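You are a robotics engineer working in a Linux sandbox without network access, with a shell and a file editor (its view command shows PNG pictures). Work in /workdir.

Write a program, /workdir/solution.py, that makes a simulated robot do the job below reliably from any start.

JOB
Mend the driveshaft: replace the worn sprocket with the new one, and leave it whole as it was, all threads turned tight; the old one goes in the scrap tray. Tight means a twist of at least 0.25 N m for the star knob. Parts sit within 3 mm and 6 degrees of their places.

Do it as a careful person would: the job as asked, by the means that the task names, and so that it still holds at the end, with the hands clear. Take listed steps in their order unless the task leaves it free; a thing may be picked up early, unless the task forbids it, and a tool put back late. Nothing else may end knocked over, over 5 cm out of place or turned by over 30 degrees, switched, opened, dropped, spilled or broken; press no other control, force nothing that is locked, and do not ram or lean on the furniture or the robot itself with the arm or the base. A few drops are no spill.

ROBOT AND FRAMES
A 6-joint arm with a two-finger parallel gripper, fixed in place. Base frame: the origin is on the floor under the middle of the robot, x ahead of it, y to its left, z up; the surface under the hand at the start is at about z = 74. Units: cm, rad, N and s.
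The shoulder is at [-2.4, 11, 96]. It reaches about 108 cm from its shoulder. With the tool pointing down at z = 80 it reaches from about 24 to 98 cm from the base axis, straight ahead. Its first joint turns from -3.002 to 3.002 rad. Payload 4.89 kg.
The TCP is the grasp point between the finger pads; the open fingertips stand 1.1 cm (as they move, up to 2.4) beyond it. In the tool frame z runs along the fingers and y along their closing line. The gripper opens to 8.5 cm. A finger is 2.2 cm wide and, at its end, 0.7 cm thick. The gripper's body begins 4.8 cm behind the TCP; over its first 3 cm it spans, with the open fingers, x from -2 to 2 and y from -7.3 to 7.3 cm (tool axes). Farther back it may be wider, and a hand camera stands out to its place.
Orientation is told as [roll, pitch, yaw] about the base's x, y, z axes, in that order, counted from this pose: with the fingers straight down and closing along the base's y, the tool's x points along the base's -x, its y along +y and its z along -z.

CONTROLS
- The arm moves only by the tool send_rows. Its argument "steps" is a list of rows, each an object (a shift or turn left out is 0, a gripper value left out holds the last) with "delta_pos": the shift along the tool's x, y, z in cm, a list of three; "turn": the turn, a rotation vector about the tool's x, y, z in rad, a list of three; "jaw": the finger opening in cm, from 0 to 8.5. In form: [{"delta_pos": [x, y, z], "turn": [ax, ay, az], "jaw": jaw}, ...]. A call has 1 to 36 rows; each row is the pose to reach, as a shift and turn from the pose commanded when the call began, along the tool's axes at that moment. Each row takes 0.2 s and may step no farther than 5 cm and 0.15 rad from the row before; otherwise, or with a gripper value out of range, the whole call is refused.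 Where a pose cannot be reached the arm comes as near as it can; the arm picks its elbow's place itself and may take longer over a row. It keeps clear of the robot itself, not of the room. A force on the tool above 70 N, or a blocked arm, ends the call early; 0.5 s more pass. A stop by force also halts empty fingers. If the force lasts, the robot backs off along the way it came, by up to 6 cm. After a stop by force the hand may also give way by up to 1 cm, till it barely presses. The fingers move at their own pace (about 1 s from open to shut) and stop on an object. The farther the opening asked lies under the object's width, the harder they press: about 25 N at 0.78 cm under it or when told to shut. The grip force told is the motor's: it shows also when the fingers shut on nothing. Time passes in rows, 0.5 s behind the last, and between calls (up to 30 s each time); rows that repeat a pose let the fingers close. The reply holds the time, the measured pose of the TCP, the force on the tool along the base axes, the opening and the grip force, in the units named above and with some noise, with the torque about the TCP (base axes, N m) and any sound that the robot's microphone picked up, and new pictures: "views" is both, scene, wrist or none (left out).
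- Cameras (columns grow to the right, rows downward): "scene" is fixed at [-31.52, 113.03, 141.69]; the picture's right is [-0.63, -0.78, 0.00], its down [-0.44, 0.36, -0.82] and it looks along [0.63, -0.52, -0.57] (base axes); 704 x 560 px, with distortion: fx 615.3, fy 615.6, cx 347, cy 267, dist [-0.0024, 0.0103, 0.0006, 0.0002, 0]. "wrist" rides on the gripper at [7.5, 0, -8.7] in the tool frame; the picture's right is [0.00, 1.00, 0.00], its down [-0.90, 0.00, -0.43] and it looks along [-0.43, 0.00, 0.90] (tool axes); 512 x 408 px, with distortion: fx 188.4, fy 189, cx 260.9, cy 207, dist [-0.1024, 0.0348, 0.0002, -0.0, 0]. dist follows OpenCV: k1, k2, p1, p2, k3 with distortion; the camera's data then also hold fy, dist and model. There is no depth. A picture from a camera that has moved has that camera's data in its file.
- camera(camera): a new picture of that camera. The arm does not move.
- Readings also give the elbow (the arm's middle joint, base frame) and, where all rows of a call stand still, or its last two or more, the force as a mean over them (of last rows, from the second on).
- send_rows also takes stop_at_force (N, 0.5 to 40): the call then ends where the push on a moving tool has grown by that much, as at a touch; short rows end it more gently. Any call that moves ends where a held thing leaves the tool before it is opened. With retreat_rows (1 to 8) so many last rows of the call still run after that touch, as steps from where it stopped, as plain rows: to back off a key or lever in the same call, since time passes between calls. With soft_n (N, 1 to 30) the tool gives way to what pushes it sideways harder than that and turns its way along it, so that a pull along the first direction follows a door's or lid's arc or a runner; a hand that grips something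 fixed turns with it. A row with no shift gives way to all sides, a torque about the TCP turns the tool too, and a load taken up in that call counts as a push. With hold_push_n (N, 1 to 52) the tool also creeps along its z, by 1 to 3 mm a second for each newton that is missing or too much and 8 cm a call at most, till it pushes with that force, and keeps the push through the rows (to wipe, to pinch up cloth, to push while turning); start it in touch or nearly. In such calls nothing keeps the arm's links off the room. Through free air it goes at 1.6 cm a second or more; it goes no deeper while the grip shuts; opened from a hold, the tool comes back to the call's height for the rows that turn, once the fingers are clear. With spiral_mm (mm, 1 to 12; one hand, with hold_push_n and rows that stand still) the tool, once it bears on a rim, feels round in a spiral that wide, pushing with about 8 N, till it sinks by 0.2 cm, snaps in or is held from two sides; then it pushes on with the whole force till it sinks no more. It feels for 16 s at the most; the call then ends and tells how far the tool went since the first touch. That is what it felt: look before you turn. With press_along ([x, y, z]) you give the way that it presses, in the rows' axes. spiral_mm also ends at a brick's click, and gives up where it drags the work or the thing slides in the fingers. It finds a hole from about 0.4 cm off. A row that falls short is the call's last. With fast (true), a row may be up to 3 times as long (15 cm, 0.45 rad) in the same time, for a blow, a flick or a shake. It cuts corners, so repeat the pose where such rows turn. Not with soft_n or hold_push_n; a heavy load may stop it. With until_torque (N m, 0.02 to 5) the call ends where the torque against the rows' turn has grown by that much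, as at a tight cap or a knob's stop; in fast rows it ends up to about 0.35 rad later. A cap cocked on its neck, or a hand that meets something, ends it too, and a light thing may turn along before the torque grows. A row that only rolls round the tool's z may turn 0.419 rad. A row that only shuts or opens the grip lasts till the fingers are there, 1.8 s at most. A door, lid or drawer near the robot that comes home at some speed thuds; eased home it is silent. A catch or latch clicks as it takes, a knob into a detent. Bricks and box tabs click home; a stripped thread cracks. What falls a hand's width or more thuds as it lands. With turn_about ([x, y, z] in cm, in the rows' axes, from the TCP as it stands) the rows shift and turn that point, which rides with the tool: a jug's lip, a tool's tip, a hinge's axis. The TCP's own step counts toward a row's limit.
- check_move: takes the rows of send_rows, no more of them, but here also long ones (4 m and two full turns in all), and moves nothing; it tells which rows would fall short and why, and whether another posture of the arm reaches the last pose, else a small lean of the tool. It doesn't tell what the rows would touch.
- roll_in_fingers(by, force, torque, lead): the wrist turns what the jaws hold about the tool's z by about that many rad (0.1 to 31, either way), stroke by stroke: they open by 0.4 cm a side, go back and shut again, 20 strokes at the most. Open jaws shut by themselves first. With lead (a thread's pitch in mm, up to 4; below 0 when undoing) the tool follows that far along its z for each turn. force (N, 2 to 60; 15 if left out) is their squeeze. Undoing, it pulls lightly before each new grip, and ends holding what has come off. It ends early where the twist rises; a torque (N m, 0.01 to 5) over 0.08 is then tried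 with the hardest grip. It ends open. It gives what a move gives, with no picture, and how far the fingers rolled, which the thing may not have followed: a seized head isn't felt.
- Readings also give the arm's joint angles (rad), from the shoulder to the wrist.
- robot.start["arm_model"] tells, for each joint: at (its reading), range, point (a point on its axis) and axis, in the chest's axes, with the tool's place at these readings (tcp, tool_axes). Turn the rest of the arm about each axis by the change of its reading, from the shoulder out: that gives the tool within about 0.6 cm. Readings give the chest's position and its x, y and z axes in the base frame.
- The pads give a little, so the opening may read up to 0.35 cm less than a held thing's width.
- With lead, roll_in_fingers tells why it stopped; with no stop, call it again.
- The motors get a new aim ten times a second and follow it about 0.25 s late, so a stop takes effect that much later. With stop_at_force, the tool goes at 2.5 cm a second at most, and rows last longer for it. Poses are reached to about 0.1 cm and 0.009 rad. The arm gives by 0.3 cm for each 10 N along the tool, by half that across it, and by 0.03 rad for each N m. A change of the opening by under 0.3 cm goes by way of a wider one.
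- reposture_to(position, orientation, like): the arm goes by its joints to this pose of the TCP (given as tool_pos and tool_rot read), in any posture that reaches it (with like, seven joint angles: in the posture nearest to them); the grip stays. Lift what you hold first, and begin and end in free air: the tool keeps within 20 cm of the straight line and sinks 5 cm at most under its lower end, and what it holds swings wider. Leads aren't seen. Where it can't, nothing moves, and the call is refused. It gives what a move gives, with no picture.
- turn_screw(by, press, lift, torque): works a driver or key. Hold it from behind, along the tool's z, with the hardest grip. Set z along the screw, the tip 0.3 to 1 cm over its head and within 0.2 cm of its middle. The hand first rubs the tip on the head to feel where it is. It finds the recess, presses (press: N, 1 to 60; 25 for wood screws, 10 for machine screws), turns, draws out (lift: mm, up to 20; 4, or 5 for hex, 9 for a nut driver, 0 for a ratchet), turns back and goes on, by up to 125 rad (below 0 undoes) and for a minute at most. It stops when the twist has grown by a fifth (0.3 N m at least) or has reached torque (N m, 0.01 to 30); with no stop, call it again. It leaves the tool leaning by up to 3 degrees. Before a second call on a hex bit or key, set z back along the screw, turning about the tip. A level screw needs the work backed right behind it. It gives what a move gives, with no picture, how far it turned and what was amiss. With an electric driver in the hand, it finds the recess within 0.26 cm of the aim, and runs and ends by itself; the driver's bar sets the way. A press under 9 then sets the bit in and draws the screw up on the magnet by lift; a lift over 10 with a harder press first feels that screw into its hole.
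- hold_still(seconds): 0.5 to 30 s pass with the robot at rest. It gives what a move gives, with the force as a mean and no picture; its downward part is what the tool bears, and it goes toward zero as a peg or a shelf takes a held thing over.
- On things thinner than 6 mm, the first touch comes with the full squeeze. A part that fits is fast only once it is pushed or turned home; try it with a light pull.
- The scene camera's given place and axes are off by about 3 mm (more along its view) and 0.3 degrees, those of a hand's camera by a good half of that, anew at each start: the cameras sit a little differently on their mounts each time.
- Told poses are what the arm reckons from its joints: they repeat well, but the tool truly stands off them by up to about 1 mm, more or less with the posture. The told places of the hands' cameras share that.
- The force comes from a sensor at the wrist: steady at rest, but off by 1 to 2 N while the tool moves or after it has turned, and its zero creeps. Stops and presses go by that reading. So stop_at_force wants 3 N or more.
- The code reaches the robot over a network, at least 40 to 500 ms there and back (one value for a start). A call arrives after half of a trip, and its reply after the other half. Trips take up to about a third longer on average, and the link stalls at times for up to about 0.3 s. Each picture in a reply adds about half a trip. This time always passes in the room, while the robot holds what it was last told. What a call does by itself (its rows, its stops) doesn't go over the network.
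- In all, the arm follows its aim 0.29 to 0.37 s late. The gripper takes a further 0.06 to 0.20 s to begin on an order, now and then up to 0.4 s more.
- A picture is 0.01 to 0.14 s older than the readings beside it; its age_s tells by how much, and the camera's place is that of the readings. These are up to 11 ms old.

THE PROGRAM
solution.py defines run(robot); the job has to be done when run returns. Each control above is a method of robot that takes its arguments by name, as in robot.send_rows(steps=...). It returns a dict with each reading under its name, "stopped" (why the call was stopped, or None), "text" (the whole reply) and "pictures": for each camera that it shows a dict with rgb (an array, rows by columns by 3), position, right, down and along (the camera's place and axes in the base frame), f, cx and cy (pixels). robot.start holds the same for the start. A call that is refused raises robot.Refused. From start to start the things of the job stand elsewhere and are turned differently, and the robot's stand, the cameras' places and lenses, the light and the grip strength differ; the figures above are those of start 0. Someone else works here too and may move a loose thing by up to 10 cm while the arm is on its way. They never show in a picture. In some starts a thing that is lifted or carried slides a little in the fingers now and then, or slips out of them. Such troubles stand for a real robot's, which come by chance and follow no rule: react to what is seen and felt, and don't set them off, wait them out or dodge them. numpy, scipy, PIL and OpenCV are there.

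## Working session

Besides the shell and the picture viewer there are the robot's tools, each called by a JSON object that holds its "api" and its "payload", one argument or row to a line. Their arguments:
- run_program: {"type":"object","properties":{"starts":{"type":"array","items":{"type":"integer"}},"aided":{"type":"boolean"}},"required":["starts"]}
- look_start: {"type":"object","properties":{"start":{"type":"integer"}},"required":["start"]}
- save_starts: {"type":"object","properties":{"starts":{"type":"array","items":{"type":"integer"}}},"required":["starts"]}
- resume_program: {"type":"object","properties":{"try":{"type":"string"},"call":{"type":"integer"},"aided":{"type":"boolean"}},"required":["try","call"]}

Start 0 reads:
t: 0.0
tool_pos: [31.19, 36.23, 111.97]
tool_rot: [0.0, 0.0, 0.0]
contact_force: [0.0, 0.0, 0.0]
ft_torque: [0.0, 0.0, 0.0]
width: 8.52
grasp_force: 0.1
joint angles: [0.654, -0.169, 0.0, 1.784, 1.614, 1.571, 0.654]
elbow: [-0.1, -3.8, 137.89]
chest position: [0.01, 0.02, 96.0]
chest axes: [[1.0, 0.0, 0.0], [0.0, 1.0, 0.0], [0.0, 0.0, 1.0]]
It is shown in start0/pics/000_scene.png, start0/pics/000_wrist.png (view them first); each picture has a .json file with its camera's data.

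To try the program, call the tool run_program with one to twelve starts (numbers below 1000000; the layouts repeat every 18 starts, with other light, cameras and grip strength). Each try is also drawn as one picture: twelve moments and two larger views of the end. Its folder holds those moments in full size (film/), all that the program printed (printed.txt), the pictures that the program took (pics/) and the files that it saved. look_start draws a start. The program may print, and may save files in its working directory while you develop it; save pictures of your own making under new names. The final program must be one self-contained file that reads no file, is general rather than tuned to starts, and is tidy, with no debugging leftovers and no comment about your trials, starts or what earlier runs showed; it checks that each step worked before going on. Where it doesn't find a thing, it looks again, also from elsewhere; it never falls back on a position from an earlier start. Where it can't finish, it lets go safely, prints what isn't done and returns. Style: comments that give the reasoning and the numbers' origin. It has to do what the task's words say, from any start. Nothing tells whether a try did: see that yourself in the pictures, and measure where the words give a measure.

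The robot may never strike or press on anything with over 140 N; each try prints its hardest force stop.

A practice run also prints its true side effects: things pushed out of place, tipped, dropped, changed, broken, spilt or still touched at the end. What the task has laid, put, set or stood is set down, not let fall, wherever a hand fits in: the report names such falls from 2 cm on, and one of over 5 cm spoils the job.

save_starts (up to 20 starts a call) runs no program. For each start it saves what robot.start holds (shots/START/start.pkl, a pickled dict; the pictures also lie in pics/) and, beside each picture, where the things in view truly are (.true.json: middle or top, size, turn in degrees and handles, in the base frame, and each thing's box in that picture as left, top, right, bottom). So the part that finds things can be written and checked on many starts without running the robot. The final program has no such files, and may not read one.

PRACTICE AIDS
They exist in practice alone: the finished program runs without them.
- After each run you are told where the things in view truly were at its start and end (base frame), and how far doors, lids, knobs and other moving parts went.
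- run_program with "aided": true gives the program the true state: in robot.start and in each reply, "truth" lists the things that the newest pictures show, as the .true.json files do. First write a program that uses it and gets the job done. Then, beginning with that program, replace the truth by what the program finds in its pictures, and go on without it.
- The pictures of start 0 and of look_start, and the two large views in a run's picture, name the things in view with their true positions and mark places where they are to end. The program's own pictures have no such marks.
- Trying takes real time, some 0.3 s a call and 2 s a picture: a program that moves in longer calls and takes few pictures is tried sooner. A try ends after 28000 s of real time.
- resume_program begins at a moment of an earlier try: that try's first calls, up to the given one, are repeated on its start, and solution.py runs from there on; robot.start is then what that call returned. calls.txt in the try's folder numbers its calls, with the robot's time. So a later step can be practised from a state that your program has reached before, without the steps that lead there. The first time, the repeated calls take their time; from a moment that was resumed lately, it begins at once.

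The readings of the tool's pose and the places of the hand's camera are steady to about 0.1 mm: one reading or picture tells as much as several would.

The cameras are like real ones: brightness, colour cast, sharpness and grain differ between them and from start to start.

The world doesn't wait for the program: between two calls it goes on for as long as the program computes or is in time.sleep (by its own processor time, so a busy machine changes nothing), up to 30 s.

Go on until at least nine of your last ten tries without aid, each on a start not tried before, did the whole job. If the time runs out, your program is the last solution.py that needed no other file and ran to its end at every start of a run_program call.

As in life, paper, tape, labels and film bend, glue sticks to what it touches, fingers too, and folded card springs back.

```bash
cd /workdir; ls -laR . | head -50; cat start0/pics/*.json; nproc; free -g
```

```text
.:
total 16
drwxr-xr-x  4 agent agent 4096 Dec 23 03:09 .
drwxr-xr-x 22 root  root  4096 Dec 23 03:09 ..
drwxr-xr-x  2 agent agent 4096 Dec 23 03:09 pics
drwxr-xr-x  3 agent agent 4096 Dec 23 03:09 start0

./pics:
total 8
drwxr-xr-x 2 agent agent 4096 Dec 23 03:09 .
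drwxr-xr-x 4 agent agent 4096 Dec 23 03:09 ..

./start0:
total 12
drwxr-xr-x 3 agent agent 4096 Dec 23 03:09 .
drwxr-xr-x 4 agent agent 4096 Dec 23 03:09 ..
drwxr-xr-x 2 agent agent 4096 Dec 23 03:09 pics

./start0/pics:
total 800
drwxr-xr-x 2 agent agent   4096 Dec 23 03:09 .
drwxr-xr-x 3 agent agent   4096 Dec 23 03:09 ..
-rw-r--r-- 1 agent agent    276 Jan  1  1970 000_scene.json
-rw-r--r-- 1 agent agent 554135 Jan  1  1970 000_scene.png
-rw-r--r-- 1 agent agent    269 Jan  1  1970 000_wrist.json
-rw-r--r-- 1 agent agent 241787 Jan  1  1970 000_wrist.png
{"position": [-31.52, 113.03, 141.69], "right": [-0.6319, -0.775, 0.0], "down": [-0.4448, 0.3627, -0.8189], "along": [0.6347, -0.5175, -0.5739], "f": 615.3, "cx": 347.0, "cy": 267.0, "fy": 615.6, "dist": [-0.0024, 0.0103, 0.0006, 0.0002, 0], "model": "radial", "age_s": 0.063}{"position": [23.78, 36.16, 120.7], "right": [-0.0017, 1.0, -0.0019], "down": [0.9026, 0.0023, 0.4304], "along": [0.4304, -0.001, -0.9026], "f": 188.4, "cx": 260.9, "cy": 207.0, "fy": 189.0, "dist": [-0.1024, 0.0348, 0.0002, -0.0, 0], "model": "radial", "age_s": 0.038}2
               total        used        free      shared  buff/cache   available
Mem:               3           0           3           0           0           3
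Swap:              0           0           0
```

View /workdir/start0/pics/000_scene.png

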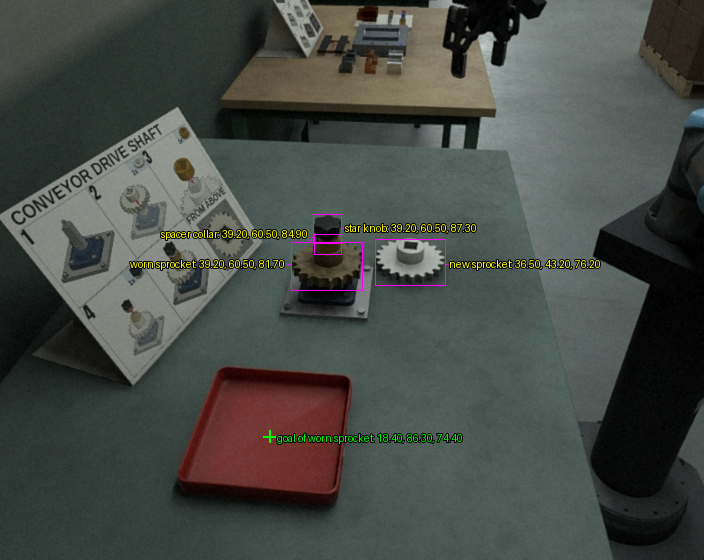

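View /workdir/start0/pics/000_wrist.png

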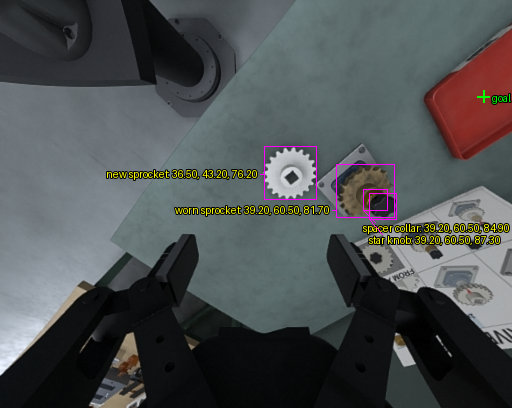

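{"api": "save_starts", "payload": {
  "starts": [0,1,2,3,4,5,6,7,8,9,10,11,12,13,14,15,16,17]
}}

```text
shots/0: start.pkl, pics/000_scene.true.json, pics/000_wrist.true.json
shots/1: start.pkl, pics/000_scene.true.json, pics/000_wrist.true.json
shots/2: start.pkl, pics/000_scene.true.json, pics/000_wrist.true.json
shots/3: start.pkl, pics/000_scene.true.json, pics/000_wrist.true.json
shots/4: start.pkl, pics/000_scene.true.json, pics/000_wrist.true.json
shots/5: start.pkl, pics/000_scene.true.json, pics/000_wrist.true.json
shots/6: start.pkl, pics/000_scene.true.json, pics/000_wrist.true.json
shots/7: start.pkl, pics/000_scene.true.json, pics/000_wrist.true.json
shots/8: start.pkl, pics/000_scene.true.json, pics/000_wrist.true.json
shots/9: start.pkl, pics/000_scene.true.json, pics/000_wrist.true.json
shots/10: start.pkl, pics/000_scene.true.json, pics/000_wrist.true.json
shots/11: start.pkl, pics/000_scene.true.json, pics/000_wrist.true.json
shots/12: start.pkl, pics/000_scene.true.json, pics/000_wrist.true.json
shots/13: start.pkl, pics/000_scene.true.json, pics/000_wrist.true.json
shots/14: start.pkl, pics/000_scene.true.json, pics/000_wrist.true.json
shots/15: start.pkl, pics/000_scene.true.json, pics/000_wrist.true.json
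shots/16: start.pkl, pics/000_scene.true.json, pics/000_wrist.true.json
shots/17: start.pkl, pics/000_scene.true.json, pics/000_wrist.true.json
```

```bash
cd /workdir; python3 -c "
from PIL import Image
im=Image.open('start0/pics/000_scene.png'); im.crop((0,100,280,390)).resize((1120,1160),Image.LANCZOS).save('/tmp/a.png')"; python3 -c "import cv2,scipy,numpy,sys;print(cv2.__version__,scipy.__version__,numpy.__version__,sys.version)"; pip list 2>/dev/null
```

```text
4.12.0 1.16.1 2.3.5 3.13.15 (main, Aug  5 2026, 12:25:43) [GCC 15.3.0]
```

View /tmp/a.png

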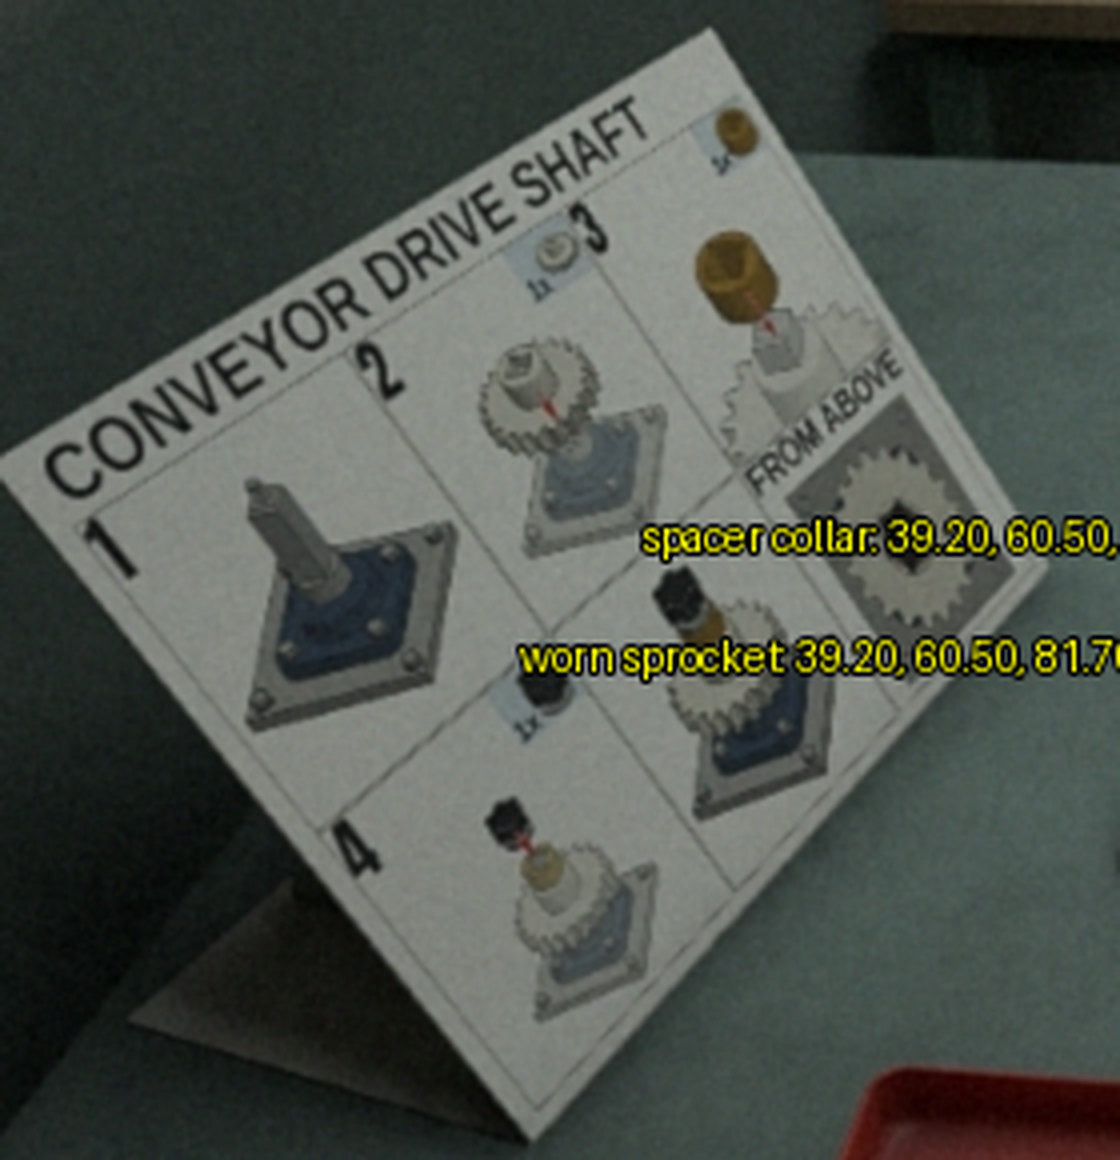

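```bash
cd /workdir; ls shots/0 shots/0/pics; cat shots/0/pics/000_scene.true.json; echo; cat shots/0/pics/000_wrist.true.json; python3 -c "
import pickle
d=pickle.load(open('shots/0/start.pkl','rb'))
for k,v in d.items():
    if k!='pictures': print(k,':',v)
print({k:{a:(b if a!='rgb' else b.shape) for a,b in v.items()} for k,v in d['pictures'].items()})
"
```

```text
shots/0:
pics
start.pkl

shots/0/pics:
000_scene.json
000_scene.png
000_scene.true.json
000_wrist.json
000_wrist.png
000_wrist.true.json
{"time_s": 0.0, "things": [{"name": "new sprocket", "centre": [36.5, 43.2, 76.2], "size": [12.2, 12.2, 4.4], "yaw": 131.0, "tilt": 0, "foot_top_z": [74.0, 78.4], "box": [375, 239, 445, 285]}, {"name": "spacer collar", "centre": [39.2, 60.5, 84.9], "size": [4.3, 4.3, 2.0], "yaw": -45.0, "tilt": 0, "foot_top_z": [83.9, 85.9], "box": [314, 234, 341, 254]}, {"name": "star knob", "centre": [39.2, 60.5, 87.3], "size": [5.0, 4.5, 2.9], "yaw": -45.0, "tilt": 0, "foot_top_z": [85.9, 88.8], "box": [313, 214, 341, 243]}, {"name": "worn sprocket", "centre": [39.2, 60.5, 81.7], "size": [12.2, 12.2, 4.4], "yaw": -45.0, "tilt": 0, "foot_top_z": [79.5, 83.9], "box": [291, 242, 362, 290]}, {"name": "scrap tray", "top": [18.4, 86.3, 74.4], "size": [19.4, 19.4], "yaw": -45.0}]}
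{"time_s": 0.0, "things": [{"name": "new sprocket", "centre": [36.5, 43.2, 76.2], "size": [12.2, 12.2, 4.4], "yaw": 131.0, "tilt": 0, "foot_top_z": [74.0, 78.4], "box": [264, 146, 316, 199]}, {"name": "spacer collar", "centre": [39.2, 60.5, 84.9], "size": [4.3, 4.3, 2.0], "yaw": -45.0, "tilt": 0, "foot_top_z": [83.9, 85.9], "box": [363, 189, 387, 210]}, {"name": "star knob", "centre": [39.2, 60.5, 87.3], "size": [5.0, 4.5, 2.9], "yaw": -45.0, "tilt": 0, "foot_top_z": [85.9, 88.8], "box": [369, 193, 396, 219]}, {"name": "worn sprocket", "centre": [39.2, 60.5, 81.7], "size": [12.2, 12.2, 4.4], "yaw": -45.0, "tilt": 0, "foot_top_z": [79.5, 83.9], "box": [336, 164, 394, 217]}, {"name": "scrap tray", "top": [18.4, 86.3, 74.4], "size": [19.4, 19.4], "yaw": -45.0}]}stopped : None
text : t: 0.0
tool_pos: [31.19, 36.23, 111.97]
tool_rot: [0.0, 0.0, 0.0]
contact_force: [0.0, 0.0, 0.0]
ft_torque: [0.0, 0.0, 0.0]
width: 8.52
grasp_force: 0.1
joint angles: [0.654, -0.169, 0.0, 1.784, 1.614, 1.571, 0.654]
elbow: [-0.1, -3.8, 137.89]
chest position: [0.01, 0.02, 96.0]
chest axes: [[1.0, 0.0, 0.0], [0.0, 1.0, 0.0], [0.0, 0.0, 1.0]]
t : 0.0
tool_pos : [31.19, 36.23, 111.97]
tool_rot : [0.0, 0.0, 0.0]
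contact_force : [0.0, 0.0, 0.0]
ft_torque : [0.0, 0.0, 0.0]
width : 8.52
grasp_force : 0.1
joint angles : [0.654, -0.169, 0.0, 1.784, 1.614, 1.571, 0.654]
elbow : [-0.1, -3.8, 137.89]
chest position : [0.01, 0.02, 96.0]
chest axes : [[1.0, 0.0, 0.0], [0.0, 1.0, 0.0], [0.0, 0.0, 1.0]]
arm_model : {'at': [0.65432, -0.1693, 0.0, 1.7839, 1.61513, 1.57045, 0.65432], 'range': [[-2.96706, 2.96706], [-1.65806, 1.95477], [0.0, 0.0], [0.03491, 2.86234], [-1.15192, 4.76475], [-2.96706, 2.96706], [-3.05433, 3.05433]], 'point': [[6.0, 0.0, 0.0], [-2.4, 10.95, 0.0], [-2.4, 10.95, 0.0], [-0.11, -3.8, 41.89], [30.97, 20.03, 40.18], [23.24, 30.11, 40.18], [31.17, 36.2, 30.18]], 'axis': [[0.0, 0.0, 1.0], [-0.6086, 0.7935, 0.0], [0.0, 0.0, 0.0], [-0.6086, 0.7935, 0.0], [0.6086, -0.7935, 0.0], [-0.7935, -0.6086, -0.0005], [0.0002, 0.0005, -1.0]], 'slides': [False, False, False, False, False, False, False], 'tcp': [31.18, 36.21, 15.98], 'tool_axes': [[-1.0, -0.0001, -0.0002], [-0.0001, 1.0, 0.0005], [0.0002, 0.0005, -1.0]]}
{'scene': {'position': array([-31.52, 113.03, 141.69]), 'right': array([-0.6319, -0.775 ,  0.    ]), 'down': array([-0.4448,  0.3627, -0.8189]), 'along': array([ 0.6347, -0.5175, -0.5739]), 'f': 615.3, 'cx': 347.0, 'cy': 267.0, 'fy': 615.6, 'dist': array([-0.0024,  0.0103,  0.0006,  0.0002,  0.    ]), 'model': 'radial', 'age_s': 0.063, 'rgb': (560, 704, 3)}, 'wrist': {'position': array([ 23.78,  36.16, 120.7 ]), 'right': array([-0.0017,  1.    , -0.0019]), 'down': array([0.9026, 0.0023, 0.4304]), 'along': array([ 0.4304, -0.001 , -0.9026]), 'f': 188.4, 'cx': 260.9, 'cy': 207.0, 'fy': 189.0, 'dist': array([-0.1024,  0.0348,  0.0002, -0.    ,  0.    ]), 'model': 'radial', 'age_s': 0.038, 'rgb': (408, 512, 3)}}
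```

```bash
cd /workdir; python3 -c "
import pickle,json
import numpy as np
from PIL import Image
for s in range(18):
    d=pickle.load(open(f'shots/{s}/start.pkl','rb'))
    print(s,d['tool_pos'],d['tool_rot'],d['joint angles'],d['chest position'], d['pictures']['scene']['position'],d['pictures']['scene']['f'],d['pictures']['wrist']['f'], d['pictures']['wrist']['position']-d['tool_pos'])
    T={}
    for c in ('scene','wrist'):
        for t in json.load(open(f'shots/{s}/pics/000_{c}.true.json'))['things']:
            T.setdefault(t['name'],[t,''])[1]+=c[0]
    for n,(t,c) in T.items(): print('    ',n,c,t.get('centre',t.get('top')),t['size'],t['yaw'],t.get('foot_top_z'))
for c,n in (('scene',3),('wrist',3)):
  for k in range(2):
    ims=[np.array(Image.open(f'shots/{s}/pics/000_{c}.png').convert('RGB')) for s in range(9*k,9*k+9)]
    Image.fromarray(np.vstack([np.hstack(ims[i*3:i*3+3]) for i in range(3)])).save(f'/tmp/{c}{k}.png')
"
```

```text
0 [31.19, 36.23, 111.97] [0.0, 0.0, 0.0] [0.654, -0.169, 0.0, 1.784, 1.614, 1.571, 0.654] [0.01, 0.02, 96.0] [-31.52 113.03 141.69] 615.3 188.4 [-7.41 -0.07  8.73]
     new sprocket sw [36.5, 43.2, 76.2] [12.2, 12.2, 4.4] 131.0 [74.0, 78.4]
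     spacer collar sw [39.2, 60.5, 84.9] [4.3, 4.3, 2.0] -45.0 [83.9, 85.9]
     star knob sw [39.2, 60.5, 87.3] [5.0, 4.5, 2.9] -45.0 [85.9, 88.8]
     worn sprocket sw [39.2, 60.5, 81.7] [12.2, 12.2, 4.4] -45.0 [79.5, 83.9]
     scrap tray sw [18.4, 86.3, 74.4] [19.4, 19.4] -45.0 None
1 [-12.39, 55.02, 113.2] [0.0, 0.0, 0.0] [1.66, 0.171, 0.0, 1.412, 1.583, 1.571, 1.662] [0.0, 0.01, 96.01] [ 26.39   0.65 170.76] 689.2 188.4 [-7.37 -0.08  8.72]
     new sprocket sw [48.8, 39.2, 76.2] [12.2, 12.2, 4.4] 102.0 [74.0, 78.4]
     spacer collar sw [35.7, 56.9, 84.9] [4.3, 4.3, 2.0] -45.0 [83.9, 85.9]
     star knob sw [35.7, 56.9, 87.3] [5.0, 4.5, 2.9] -45.0 [85.9, 88.8]
     worn sprocket sw [35.7, 56.9, 81.7] [12.2, 12.2, 4.4] -45.0 [79.5, 83.9]
     scrap tray sw [14.8, 82.7, 74.4] [19.4, 19.4] -45.0 None
2 [36.94, 23.32, 113.48] [0.0, 0.0, -0.002] [0.293, -0.307, 0.0, 1.848, 1.541, 1.571, 0.293] [-0.01, -0.0, 96.0] [-36.46  83.94 149.74] 689.4 188.4 [-7.38  0.02  8.71]
     new sprocket sw [59.8, 43.9, 76.2] [12.2, 12.2, 4.4] -143.0 [74.0, 78.4]
     spacer collar sw [39.3, 60.4, 84.9] [4.3, 4.3, 2.0] -45.0 [83.9, 85.9]
     star knob sw [39.3, 60.4, 87.3] [5.0, 4.5, 2.9] -45.0 [85.9, 88.8]
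     worn sprocket sw [39.3, 60.4, 81.7] [12.2, 12.2, 4.4] -45.0 [79.5, 83.9]
     scrap tray sw [18.4, 86.3, 74.4] [19.4, 19.4] -45.0 None
3 [52.65, 19.19, 109.75] [0.001, 0.0, 0.0] [0.122, -0.007, 0.0, 1.695, 1.686, 1.569, 0.122] [0.0, -0.0, 96.0] [-34.06  67.84 143.94] 699.3 188.4 [-7.56  0.11  8.74]
     new sprocket sw [70.8, 37.2, 76.2] [12.2, 12.2, 4.4] -14.0 [74.0, 78.4]
     spacer collar sw [46.3, 53.4, 84.9] [4.3, 4.3, 2.0] -45.0 [83.9, 85.9]
     star knob sw [46.3, 53.4, 87.3] [5.0, 4.5, 2.9] -45.0 [85.9, 88.8]
     worn sprocket sw [46.3, 53.4, 81.7] [12.2, 12.2, 4.4] -45.0 [79.5, 83.9]
     scrap tray sw [25.5, 79.2, 74.4] [19.4, 19.4] -45.0 None
4 [6.02, 51.2, 112.41] [0.0, 0.0, 0.0] [1.306, 0.005, 0.0, 1.613, 1.62, 1.571, 1.306] [0.0, -0.02, 96.01] [-13.8   63.04 173.08] 750.8 188.4 [-7.5   0.1   8.72]
     new sprocket sw [70.8, 54.5, 76.2] [12.2, 12.2, 4.4] -113.0 [74.0, 78.4]
     spacer collar sw [53.4, 67.5, 84.9] [4.3, 4.3, 2.0] -45.0 [83.9, 85.9]
     star knob sw [53.4, 67.5, 87.3] [5.0, 4.5, 2.9] -45.0 [85.9, 88.8]
     worn sprocket sw [53.4, 67.5, 81.7] [12.2, 12.2, 4.4] -45.0 [79.5, 83.9]
     scrap tray sw [32.5, 93.3, 74.4] [19.4, 19.4] -45.0 None
5 [52.25, 34.87, 114.11] [0.0, 0.002, 0.0] [0.412, 0.169, 0.0, 1.389, 1.559, 1.571, 0.412] [0.02, -0.01, 96.0] [-23.93  80.01 165.38] 660.6 188.4 [-7.38 -0.03  8.75]
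     new sprocket sw [60.8, 65.2, 76.2] [12.2, 12.2, 4.4] 22.0 [74.0, 78.4]
     spacer collar sw [39.3, 67.5, 84.9] [4.3, 4.3, 2.0] -45.0 [83.9, 85.9]
     star knob sw [39.3, 67.5, 87.3] [5.0, 4.5, 2.9] -45.0 [85.9, 88.8]
     worn sprocket sw [39.3, 67.5, 81.7] [12.2, 12.2, 4.4] -45.0 [79.5, 83.9]
     scrap tray sw [18.4, 93.3, 74.4] [19.4, 19.4] -45.0 None
6 [46.71, 30.77, 107.04] [0.002, 0.0, 0.0] [0.382, 0.017, 0.0, 1.74, 1.756, 1.569, 0.38] [0.01, -0.01, 96.0] [-22.37  90.4  151.79] 638.7 188.4 [-7.42  0.09  8.74]
     new sprocket sw [63.0, 42.9, 76.2] [12.2, 12.2, 4.4] 126.0 [74.0, 78.4]
     spacer collar sw [46.3, 53.4, 84.9] [4.3, 4.3, 2.0] -45.0 [83.9, 85.9]
     star knob sw [46.3, 53.4, 87.3] [5.0, 4.5, 2.9] -45.0 [85.9, 88.8]
     worn sprocket sw [46.3, 53.4, 81.7] [12.2, 12.2, 4.4] -45.0 [79.5, 83.9]
     scrap tray sw [25.5, 79.2, 74.4] [19.4, 19.4] -45.0 None
7 [-8.69, 56.22, 110.49] [0.0, 0.0, 0.0] [1.593, 0.176, 0.0, 1.475, 1.651, 1.571, 1.593] [-0.01, 0.01, 96.02] [ 65.82  -9.77 152.62] 611.8 188.4 [-7.49 -0.11  8.7 ]
     new sprocket sw [49.4, 35.8, 76.2] [12.2, 12.2, 4.4] 13.0 [74.0, 78.4]
     spacer collar sw [49.9, 64.0, 84.9] [4.3, 4.3, 2.0] -45.0 [83.9, 85.9]
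     star knob sw [49.9, 64.0, 87.3] [5.0, 4.5, 2.9] -45.0 [85.9, 88.8]
     worn sprocket sw [49.9, 64.0, 81.7] [12.2, 12.2, 4.4] -45.0 [79.5, 83.9]
     scrap tray sw [29.0, 89.8, 74.4] [19.4, 19.4] -45.0 None
8 [33.53, 39.74, 112.8] [0.0, 0.002, -0.002] [0.684, -0.065, 0.0, 1.67, 1.606, 1.569, 0.686] [0.01, -0.0, 96.0] [-54.37  48.53 168.36] 775.3 188.4 [-7.61 -0.05  8.77]
     new sprocket sw [67.7, 41.4, 76.2] [12.2, 12.2, 4.4] -51.0 [74.0, 78.4]
     spacer collar sw [53.4, 60.4, 84.9] [4.3, 4.3, 2.0] -45.0 [83.9, 85.9]
     star knob sw [53.4, 60.4, 87.3] [5.0, 4.5, 2.9] -45.0 [85.9, 88.8]
     worn sprocket sw [53.4, 60.4, 81.7] [12.2, 12.2, 4.4] -45.0 [79.5, 83.9]
     scrap tray sw [32.5, 86.3, 74.4] [19.4, 19.4] -45.0 None
9 [2.11, 46.53, 115.34] [0.0, 0.0, 0.0] [1.363, -0.105, 0.0, 1.642, 1.539, 1.571, 1.363] [-0.01, 0.0, 96.01] [-32.94  84.38 159.14] 677.2 188.4 [-7.44 -0.11  8.7 ]
     new sprocket sw [65.6, 42.6, 76.2] [12.2, 12.2, 4.4] 47.0 [74.0, 78.4]
     spacer collar sw [39.3, 60.4, 84.9] [4.3, 4.3, 2.0] -45.0 [83.9, 85.9]
     star knob sw [39.3, 60.4, 87.3] [5.0, 4.5, 2.9] -45.0 [85.9, 88.8]
     worn sprocket sw [39.3, 60.4, 81.7] [12.2, 12.2, 4.4] -45.0 [79.5, 83.9]
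     scrap tray sw [18.4, 86.3, 74.4] [19.4, 19.4] -45.0 None
10 [21.37, 49.39, 106.31] [0.0, -0.002, 0.0] [1.009, 0.038, 0.0, 1.738, 1.775, 1.573, 1.009] [-0.02, 0.0, 95.98] [ 67.46 -36.1  161.21] 775.3 188.4 [-7.45  0.08  8.72]
     new sprocket sw [47.3, 46.3, 76.2] [12.2, 12.2, 4.4] -104.0 [74.0, 78.4]
     spacer collar sw [49.9, 71.1, 84.9] [4.3, 4.3, 2.0] -45.0 [83.9, 85.9]
     star knob sw [49.9, 71.1, 87.3] [5.0, 4.5, 2.9] -45.0 [85.9, 88.8]
     worn sprocket sw [49.9, 71.1, 81.7] [12.2, 12.2, 4.4] -45.0 [79.5, 83.9]
     scrap tray sw [29.0, 96.9, 74.4] [19.4, 19.4] -45.0 None
11 [12.84, 42.31, 109.73] [-0.001, 0.0, 0.0] [1.093, -0.195, 0.0, 1.862, 1.665, 1.571, 1.093] [-0.01, -0.01, 95.98] [ 33.32  -8.64 150.42] 775.3 188.4 [-7.61 -0.03  8.72]
     new sprocket sw [66.5, 57.2, 76.2] [12.2, 12.2, 4.4] -145.0 [74.0, 78.4]
     spacer collar sw [46.3, 60.5, 84.9] [4.3, 4.3, 2.0] -45.0 [83.9, 85.9]
     star knob sw [46.3, 60.5, 87.3] [5.0, 4.5, 2.9] -45.0 [85.9, 88.8]
     worn sprocket sw [46.3, 60.5, 81.7] [12.2, 12.2, 4.4] -45.0 [79.5, 83.9]
     scrap tray sw [25.5, 86.3, 74.4] [19.4, 19.4] -45.0 None
12 [-1.87, 56.01, 108.92] [0.0, 0.0, 0.0] [1.471, 0.143, 0.0, 1.555, 1.698, 1.571, 1.471] [-0.01, -0.01, 96.01] [ 73.05  -4.9  159.58] 594.6 188.4 [-7.58  0.08  8.73]
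     new sprocket sw [64.8, 35.7, 76.2] [12.2, 12.2, 4.4] 107.0 [74.0, 78.4]
     spacer collar sw [46.3, 53.4, 84.9] [4.3, 4.3, 2.0] -45.0 [83.9, 85.9]
     star knob sw [46.3, 53.4, 87.3] [5.0, 4.5, 2.9] -45.0 [85.9, 88.8]
     worn sprocket sw [46.3, 53.4, 81.7] [12.2, 12.2, 4.4] -45.0 [79.5, 83.9]
     scrap tray sw [25.5, 79.2, 74.4] [19.4, 19.4] -45.0 None
13 [44.15, 18.57, 108.56] [0.0, 0.0, 0.0] [0.133, -0.206, 0.0, 1.901, 1.695, 1.571, 0.131] [-0.0, -0.01, 95.99] [-11.75  92.91 163.41] 663.8 188.4 [-7.61  0.05  8.7 ]
     new sprocket sw [64.4, 40.6, 76.2] [12.2, 12.2, 4.4] 99.0 [74.0, 78.4]
     spacer collar sw [53.4, 60.5, 84.9] [4.3, 4.3, 2.0] -45.0 [83.9, 85.9]
     star knob sw [53.4, 60.5, 87.3] [5.0, 4.5, 2.9] -45.0 [85.9, 88.8]
     worn sprocket sw [53.4, 60.5, 81.7] [12.2, 12.2, 4.4] -45.0 [79.5, 83.9]
     scrap tray sw [32.5, 86.3, 74.4] [19.4, 19.4] -45.0 None
14 [28.28, 43.67, 111.9] [0.002, 0.0, 0.0] [0.822, -0.047, 0.0, 1.677, 1.634, 1.571, 0.822] [0.01, -0.01, 96.02] [-10.46  76.38 167.22] 703.5 188.4 [-7.54  0.1   8.71]
     new sprocket sw [66.9, 53.7, 76.2] [12.2, 12.2, 4.4] 143.0 [74.0, 78.4]
     spacer collar sw [46.3, 60.4, 84.9] [4.3, 4.3, 2.0] -45.0 [83.9, 85.9]
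     star knob sw [46.3, 60.4, 87.3] [5.0, 4.5, 2.9] -45.0 [85.9, 88.8]
     worn sprocket sw [46.3, 60.4, 81.7] [12.2, 12.2, 4.4] -45.0 [79.5, 83.9]
     scrap tray sw [25.5, 86.3, 74.4] [19.4, 19.4] -45.0 None
15 [-11.29, 46.52, 109.43] [0.0, 0.0, -0.002] [1.653, -0.026, 0.0, 1.723, 1.696, 1.571, 1.655] [-0.01, -0.0, 95.98] [ 64.58  -0.52 156.91] 631.9 188.4 [-7.53 -0.12  8.74]
     new sprocket sw [36.9, 38.4, 76.2] [12.2, 12.2, 4.4] 68.0 [74.0, 78.4]
     spacer collar sw [39.3, 60.4, 84.9] [4.3, 4.3, 2.0] -45.0 [83.9, 85.9]
     star knob sw [39.3, 60.4, 87.3] [5.0, 4.5, 2.9] -45.0 [85.9, 88.8]
     worn sprocket sw [39.3, 60.4, 81.7] [12.2, 12.2, 4.4] -45.0 [79.5, 83.9]
     scrap tray sw [18.4, 86.3, 74.4] [19.4, 19.4] -45.0 None
16 [-6.11, 55.74, 110.91] [0.0, 0.0, 0.0] [1.548, 0.15, 0.0, 1.496, 1.646, 1.571, 1.548] [0.0, -0.02, 96.0] [ 48.56 -21.85 144.27] 623.5 188.4 [-7.57 -0.05  8.73]
     new sprocket sw [58.8, 38.1, 76.2] [12.2, 12.2, 4.4] 54.0 [74.0, 78.4]
     spacer collar sw [53.4, 60.4, 84.9] [4.3, 4.3, 2.0] -45.0 [83.9, 85.9]
     star knob sw [53.4, 60.4, 87.3] [5.0, 4.5, 2.9] -45.0 [85.9, 88.8]
     worn sprocket sw [53.4, 60.4, 81.7] [12.2, 12.2, 4.4] -45.0 [79.5, 83.9]
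     scrap tray sw [32.5, 86.3, 74.4] [19.4, 19.4] -45.0 None
17 [31.29, 37.84, 106.45] [0.0, -0.002, 0.002] [0.684, -0.117, 0.0, 1.883, 1.766, 1.573, 0.681] [-0.01, -0.01, 95.99] [-26.69  80.23 158.77] 726.5 188.4 [-7.56  0.1   8.67]
     new sprocket sw [58.7, 42.1, 76.2] [12.2, 12.2, 4.4] -147.0 [74.0, 78.4]
     spacer collar sw [46.3, 60.4, 84.9] [4.3, 4.3, 2.0] -45.0 [83.9, 85.9]
     star knob sw [46.3, 60.4, 87.3] [5.0, 4.5, 2.9] -45.0 [85.9, 88.8]
     worn sprocket sw [46.3, 60.4, 81.7] [12.2, 12.2, 4.4] -45.0 [79.5, 83.9]
     scrap tray sw [25.5, 86.3, 74.4] [19.4, 19.4] -45.0 None
```

View /tmp/scene0.png

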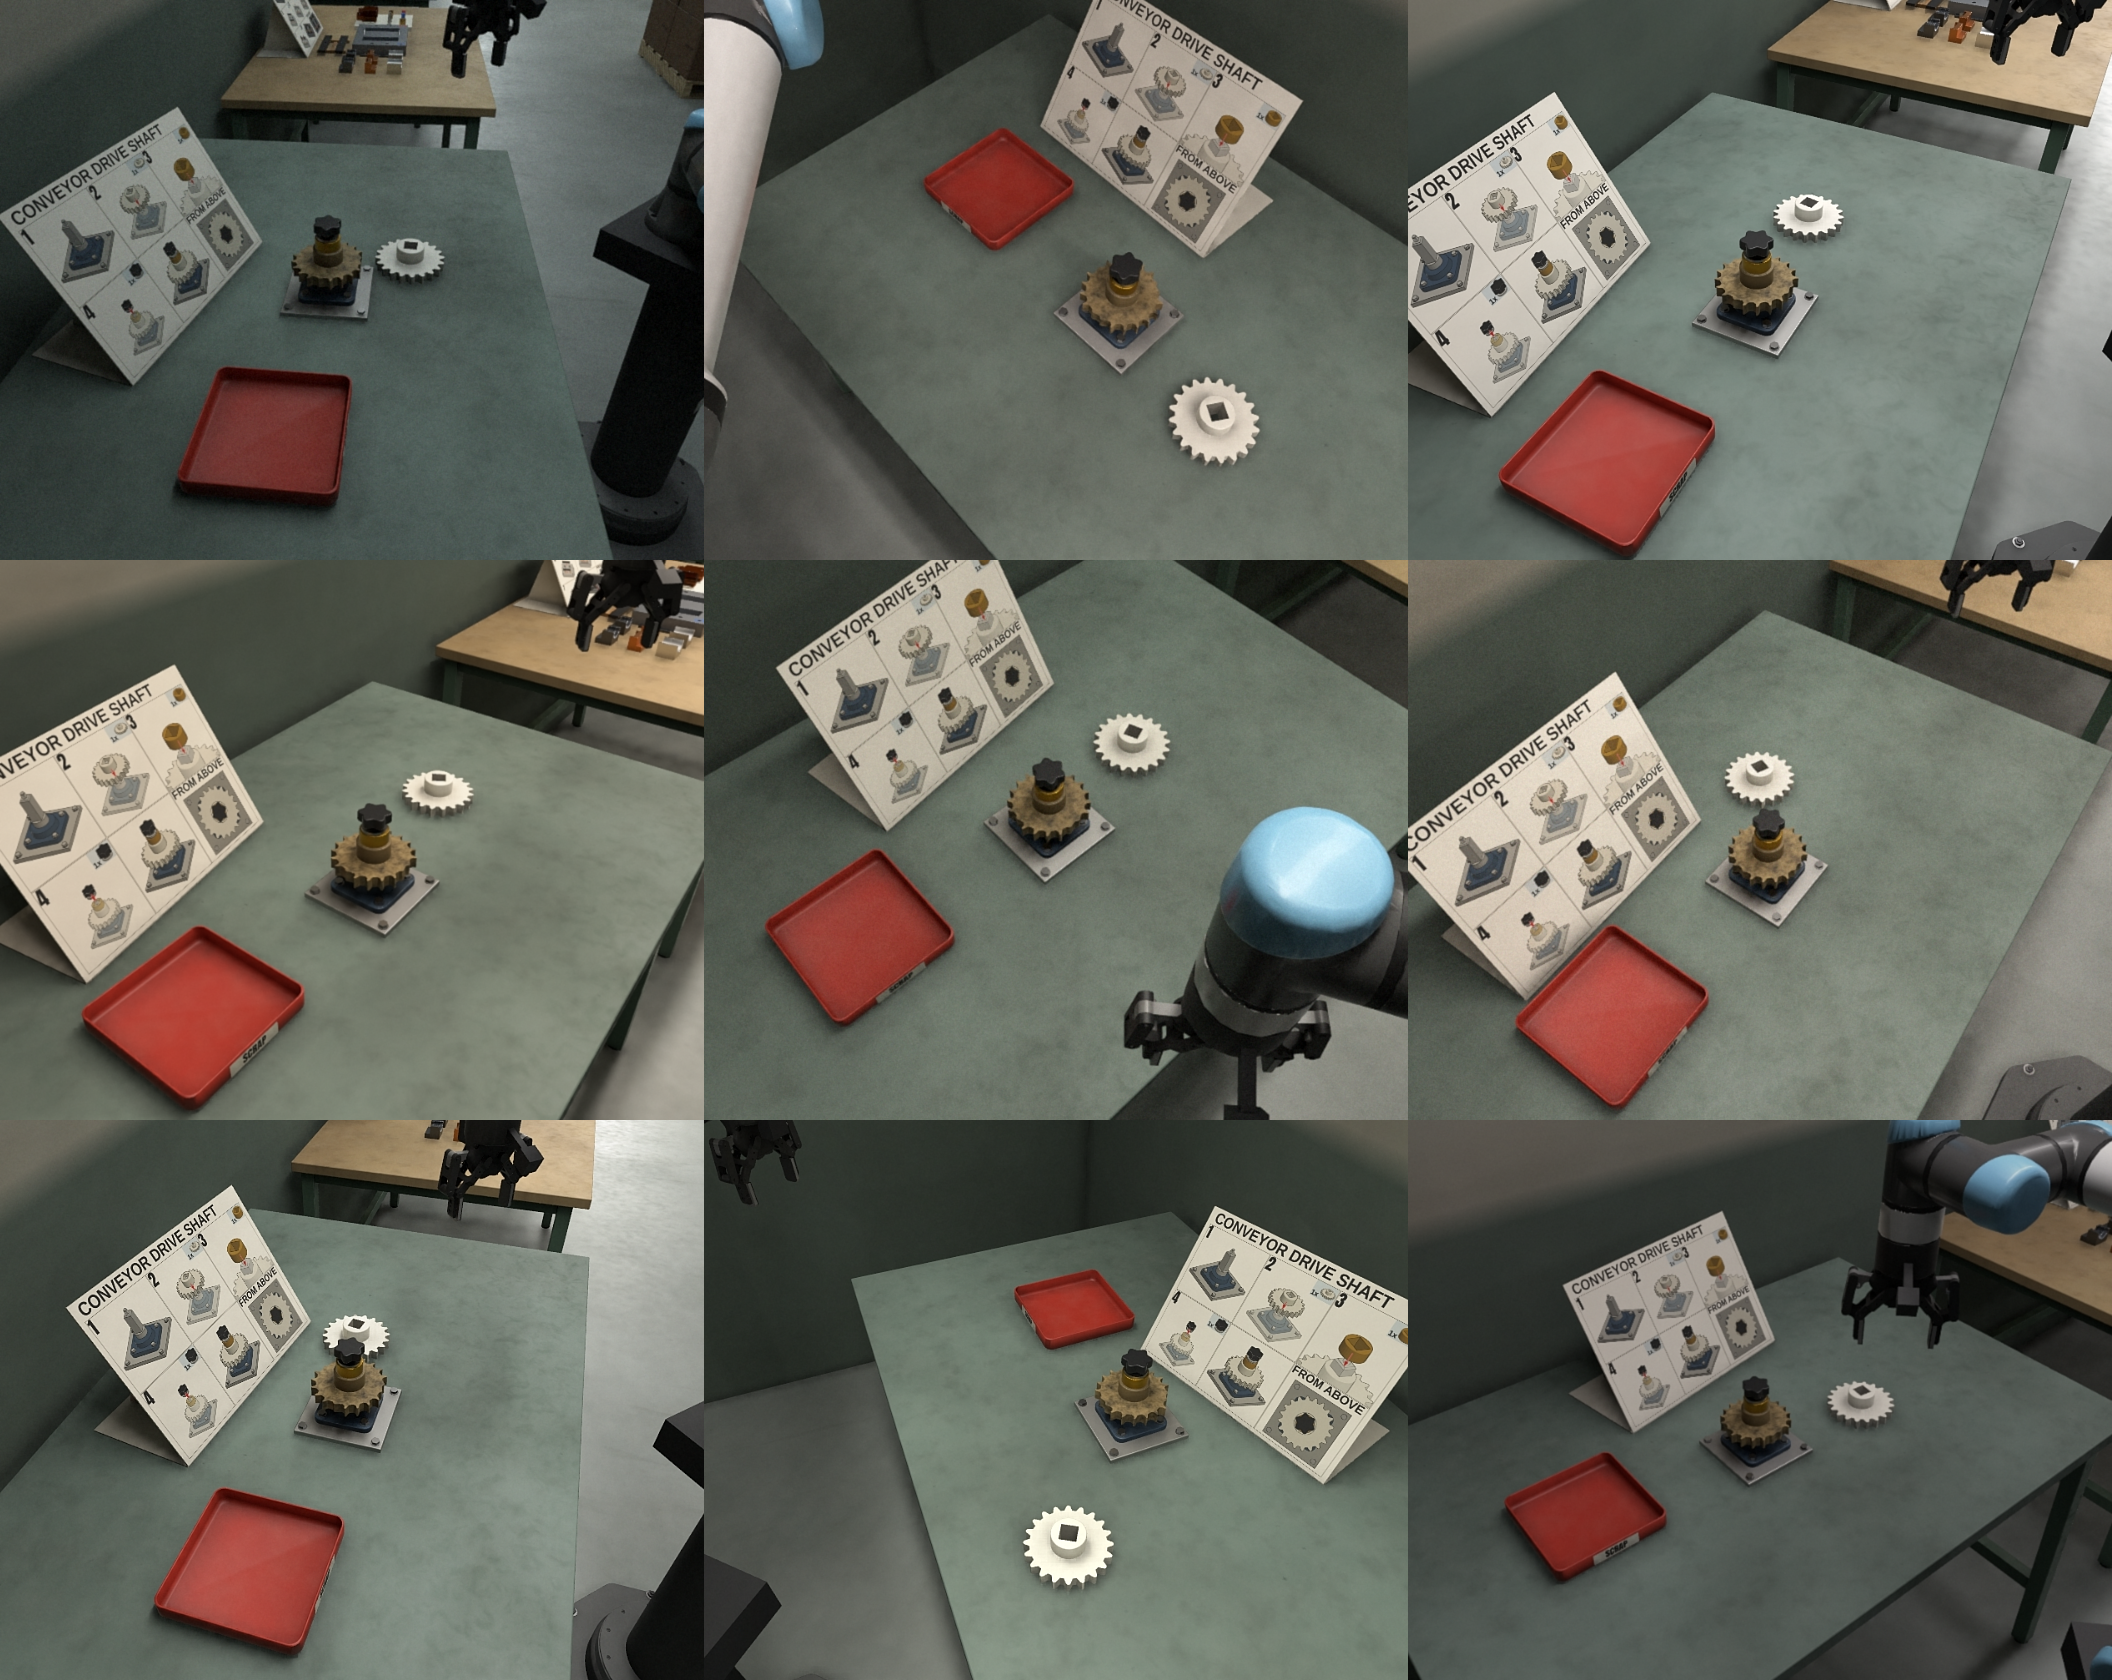

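View /tmp/wrist0.png

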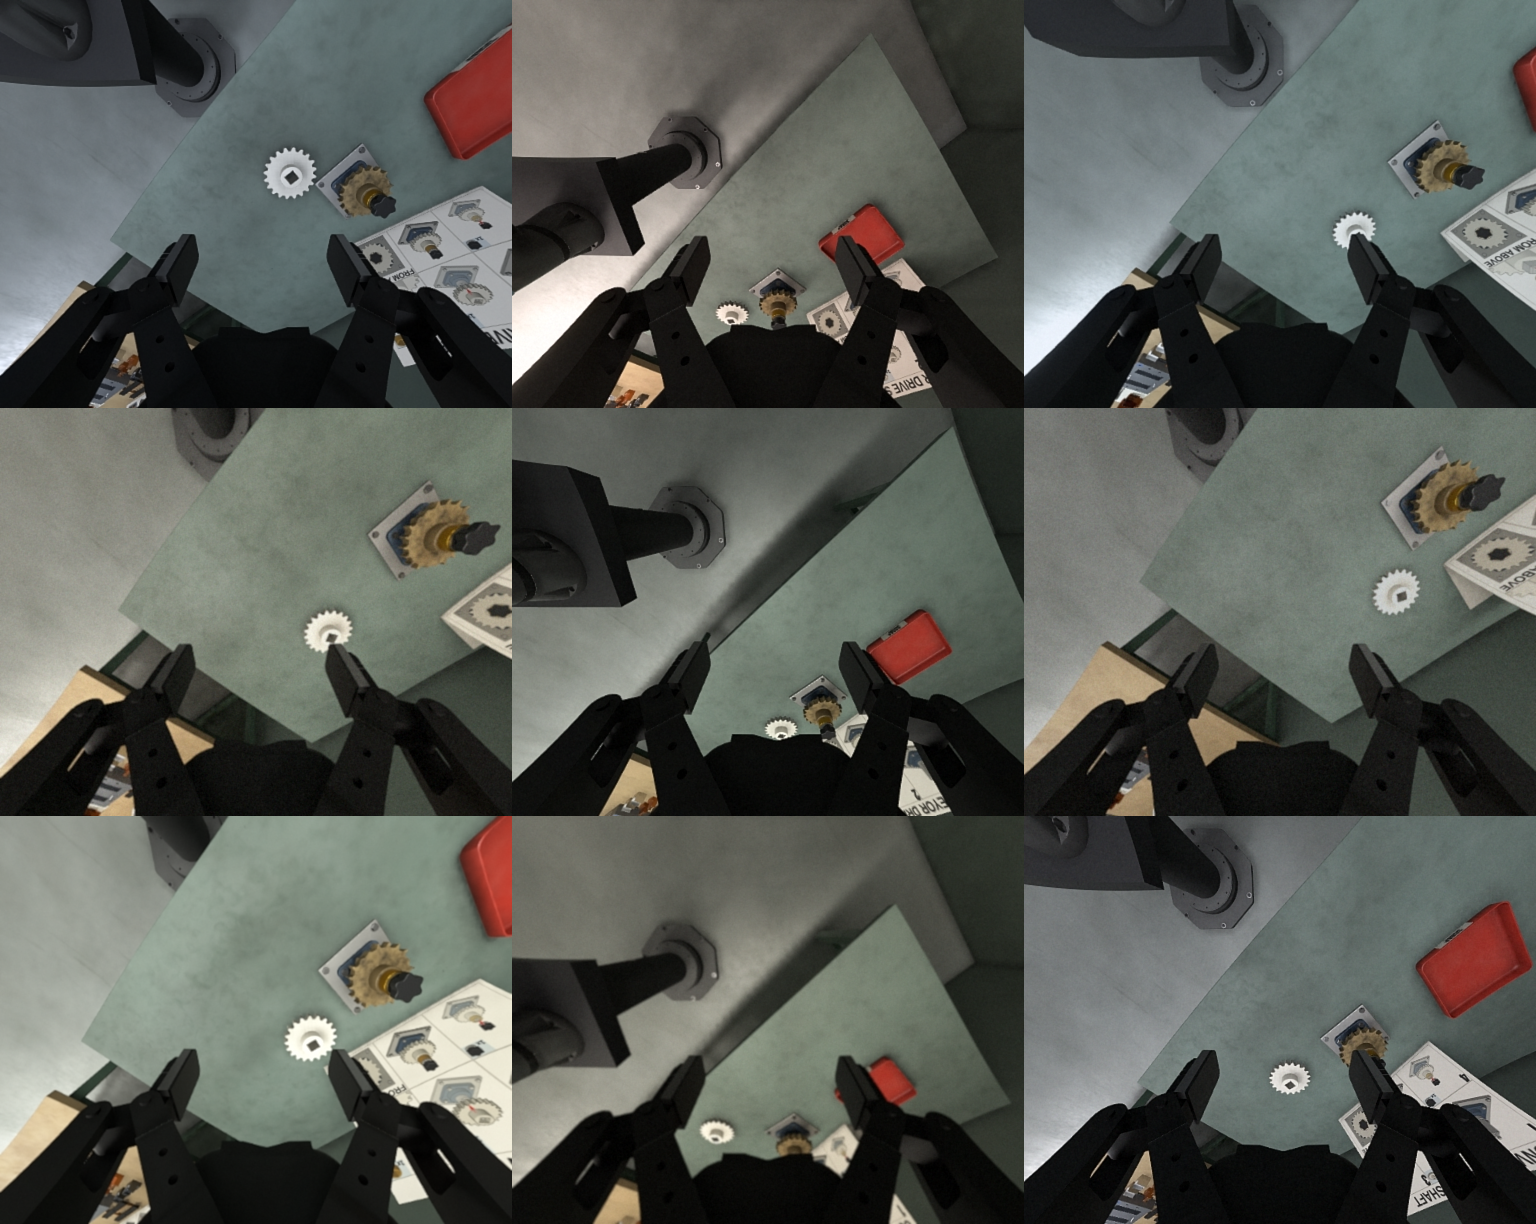

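```bash
mkdir -p /workdir/dev; cd /workdir; cat > dev/base.py <<'EOF'
import numpy as np, pickle, cv2
from scipy.spatial.transform import Rotation as Rot
R0=np.diag([-1.,1,-1])
def Rof(rpy): return Rot.from_euler('xyz',rpy).as_matrix()@R0
def down(yaw): return Rof([0,0,yaw])
class Arm:
    def __init__(s,robot):
        s.r=robot; s.last=robot.start; s.sync(); s.jaw=None; s.n=0
    def sync(s):
        s.p=np.array(s.last['tool_pos'],float); s.R=Rof(s.last['tool_rot'])
    def log(s,tag,r):
        s.last=r
        print('##',tag,'| cmd',np.round(s.p,2),'|',' ; '.join(l for l in r['text'].split('\n') if not l.startswith(('chest','elbow'))), '| stopped:',r['stopped'])
        return r
    def go(s,p=None,R=None,jaw=None,v=4.,w=.14,hold=0,tag='go',**kw):
        p=s.p if p is None else np.array(p,float); R=s.R if R is None else R
        d=s.R.T@(p-s.p); t=Rot.from_matrix(s.R.T@R).as_rotvec()
        n=max(1,int(np.ceil(max(np.linalg.norm(d)/v,np.linalg.norm(t)/w))))
        n=min(n,36-hold)
        rows=[dict(delta_pos=(d*min(1,i/n)).tolist(),turn=(t*min(1,i/n)).tolist()) for i in range(1,n+1+hold)]
        if jaw is not None:
            for q in rows: q['jaw']=jaw
        r=s.r.send_rows(steps=rows,**kw); s.p=p; s.R=R
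        s.log(tag,r)
        if r['stopped']: s.sync()
        return r
    def shot(s,name,cam='wrist'):
        r=s.r.camera(camera=cam)
        d=dict(r); d.setdefault('tool_pos',s.last['tool_pos']); d.setdefault('tool_rot',s.last['tool_rot'])
        pickle.dump(d,open(f'{s.n:02d}_{name}.pkl','wb')); s.n+=1
        print('   shot',name,[ (t['name'],t.get('centre'),t['yaw'],t.get('tilt')) for t in r.get('truth',[])])
        return r
def truth(r,name):
    for t in r['truth']:
        if t['name']==name: return t
EOF
cat > dev/e1.py <<'EOF'
def run(robot):
    a=Arm(robot)
    print(robot.start['truth'])
    print([x for x in dir(robot) if not x.startswith('_')])
    c=np.array(truth(robot.start,'star knob')['centre']); n=np.array(truth(robot.start,'new sprocket')['centre'])
    Y=np.pi/4
    a.go([n[0],n[1],90],down(Y)); r=a.shot('new90'); print(r['text'], r.keys())
    a.go([n[0],n[1],82],down(Y)); a.shot('new82')
    a.go([n[0],n[1],100],down(Y))
    a.go([c[0],c[1],100],down(Y)); a.shot('k100')
    a.go([c[0],c[1],92],down(Y)); a.shot('k92')
    a.go([c[0],c[1],92],down(Y+np.pi/2)); a.shot('k92p')
    a.go([c[0],c[1],92],down(Y))
    a.go([c[0],c[1],92],down(Y-np.pi/2)); a.shot('k92m')
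    a.go([c[0],c[1],92],down(Y))
    u=np.array([np.cos(Y),np.sin(Y),0])
    a.go(np.array([c[0],c[1],92])-8*u); a.shot('side92')
    a.go(np.array([c[0],c[1],85])-10*u,Rof([0,-.6,Y])); a.shot('side85')
    a.shot('sc','scene')
    a.go(np.array([c[0],c[1],93])-8*u,down(Y))
    a.go([c[0],c[1],93],down(Y))
    a.go([c[0],c[1],89.2],down(Y),stop_at_force=8); a.shot('k89')
    a.go(jaw=4.0,hold=4); a.shot('kgrip')
    for i in range(3):
        r=a.log('roll',robot.roll_in_fingers(by=-12,force=25,torque=1.0,lead=-1.25)); a.sync()
        a.shot('rolled')
        if r['grasp_force']>3: break
EOF
cat dev/base.py dev/e1.py > solution.py
```

```text
(no output)
```

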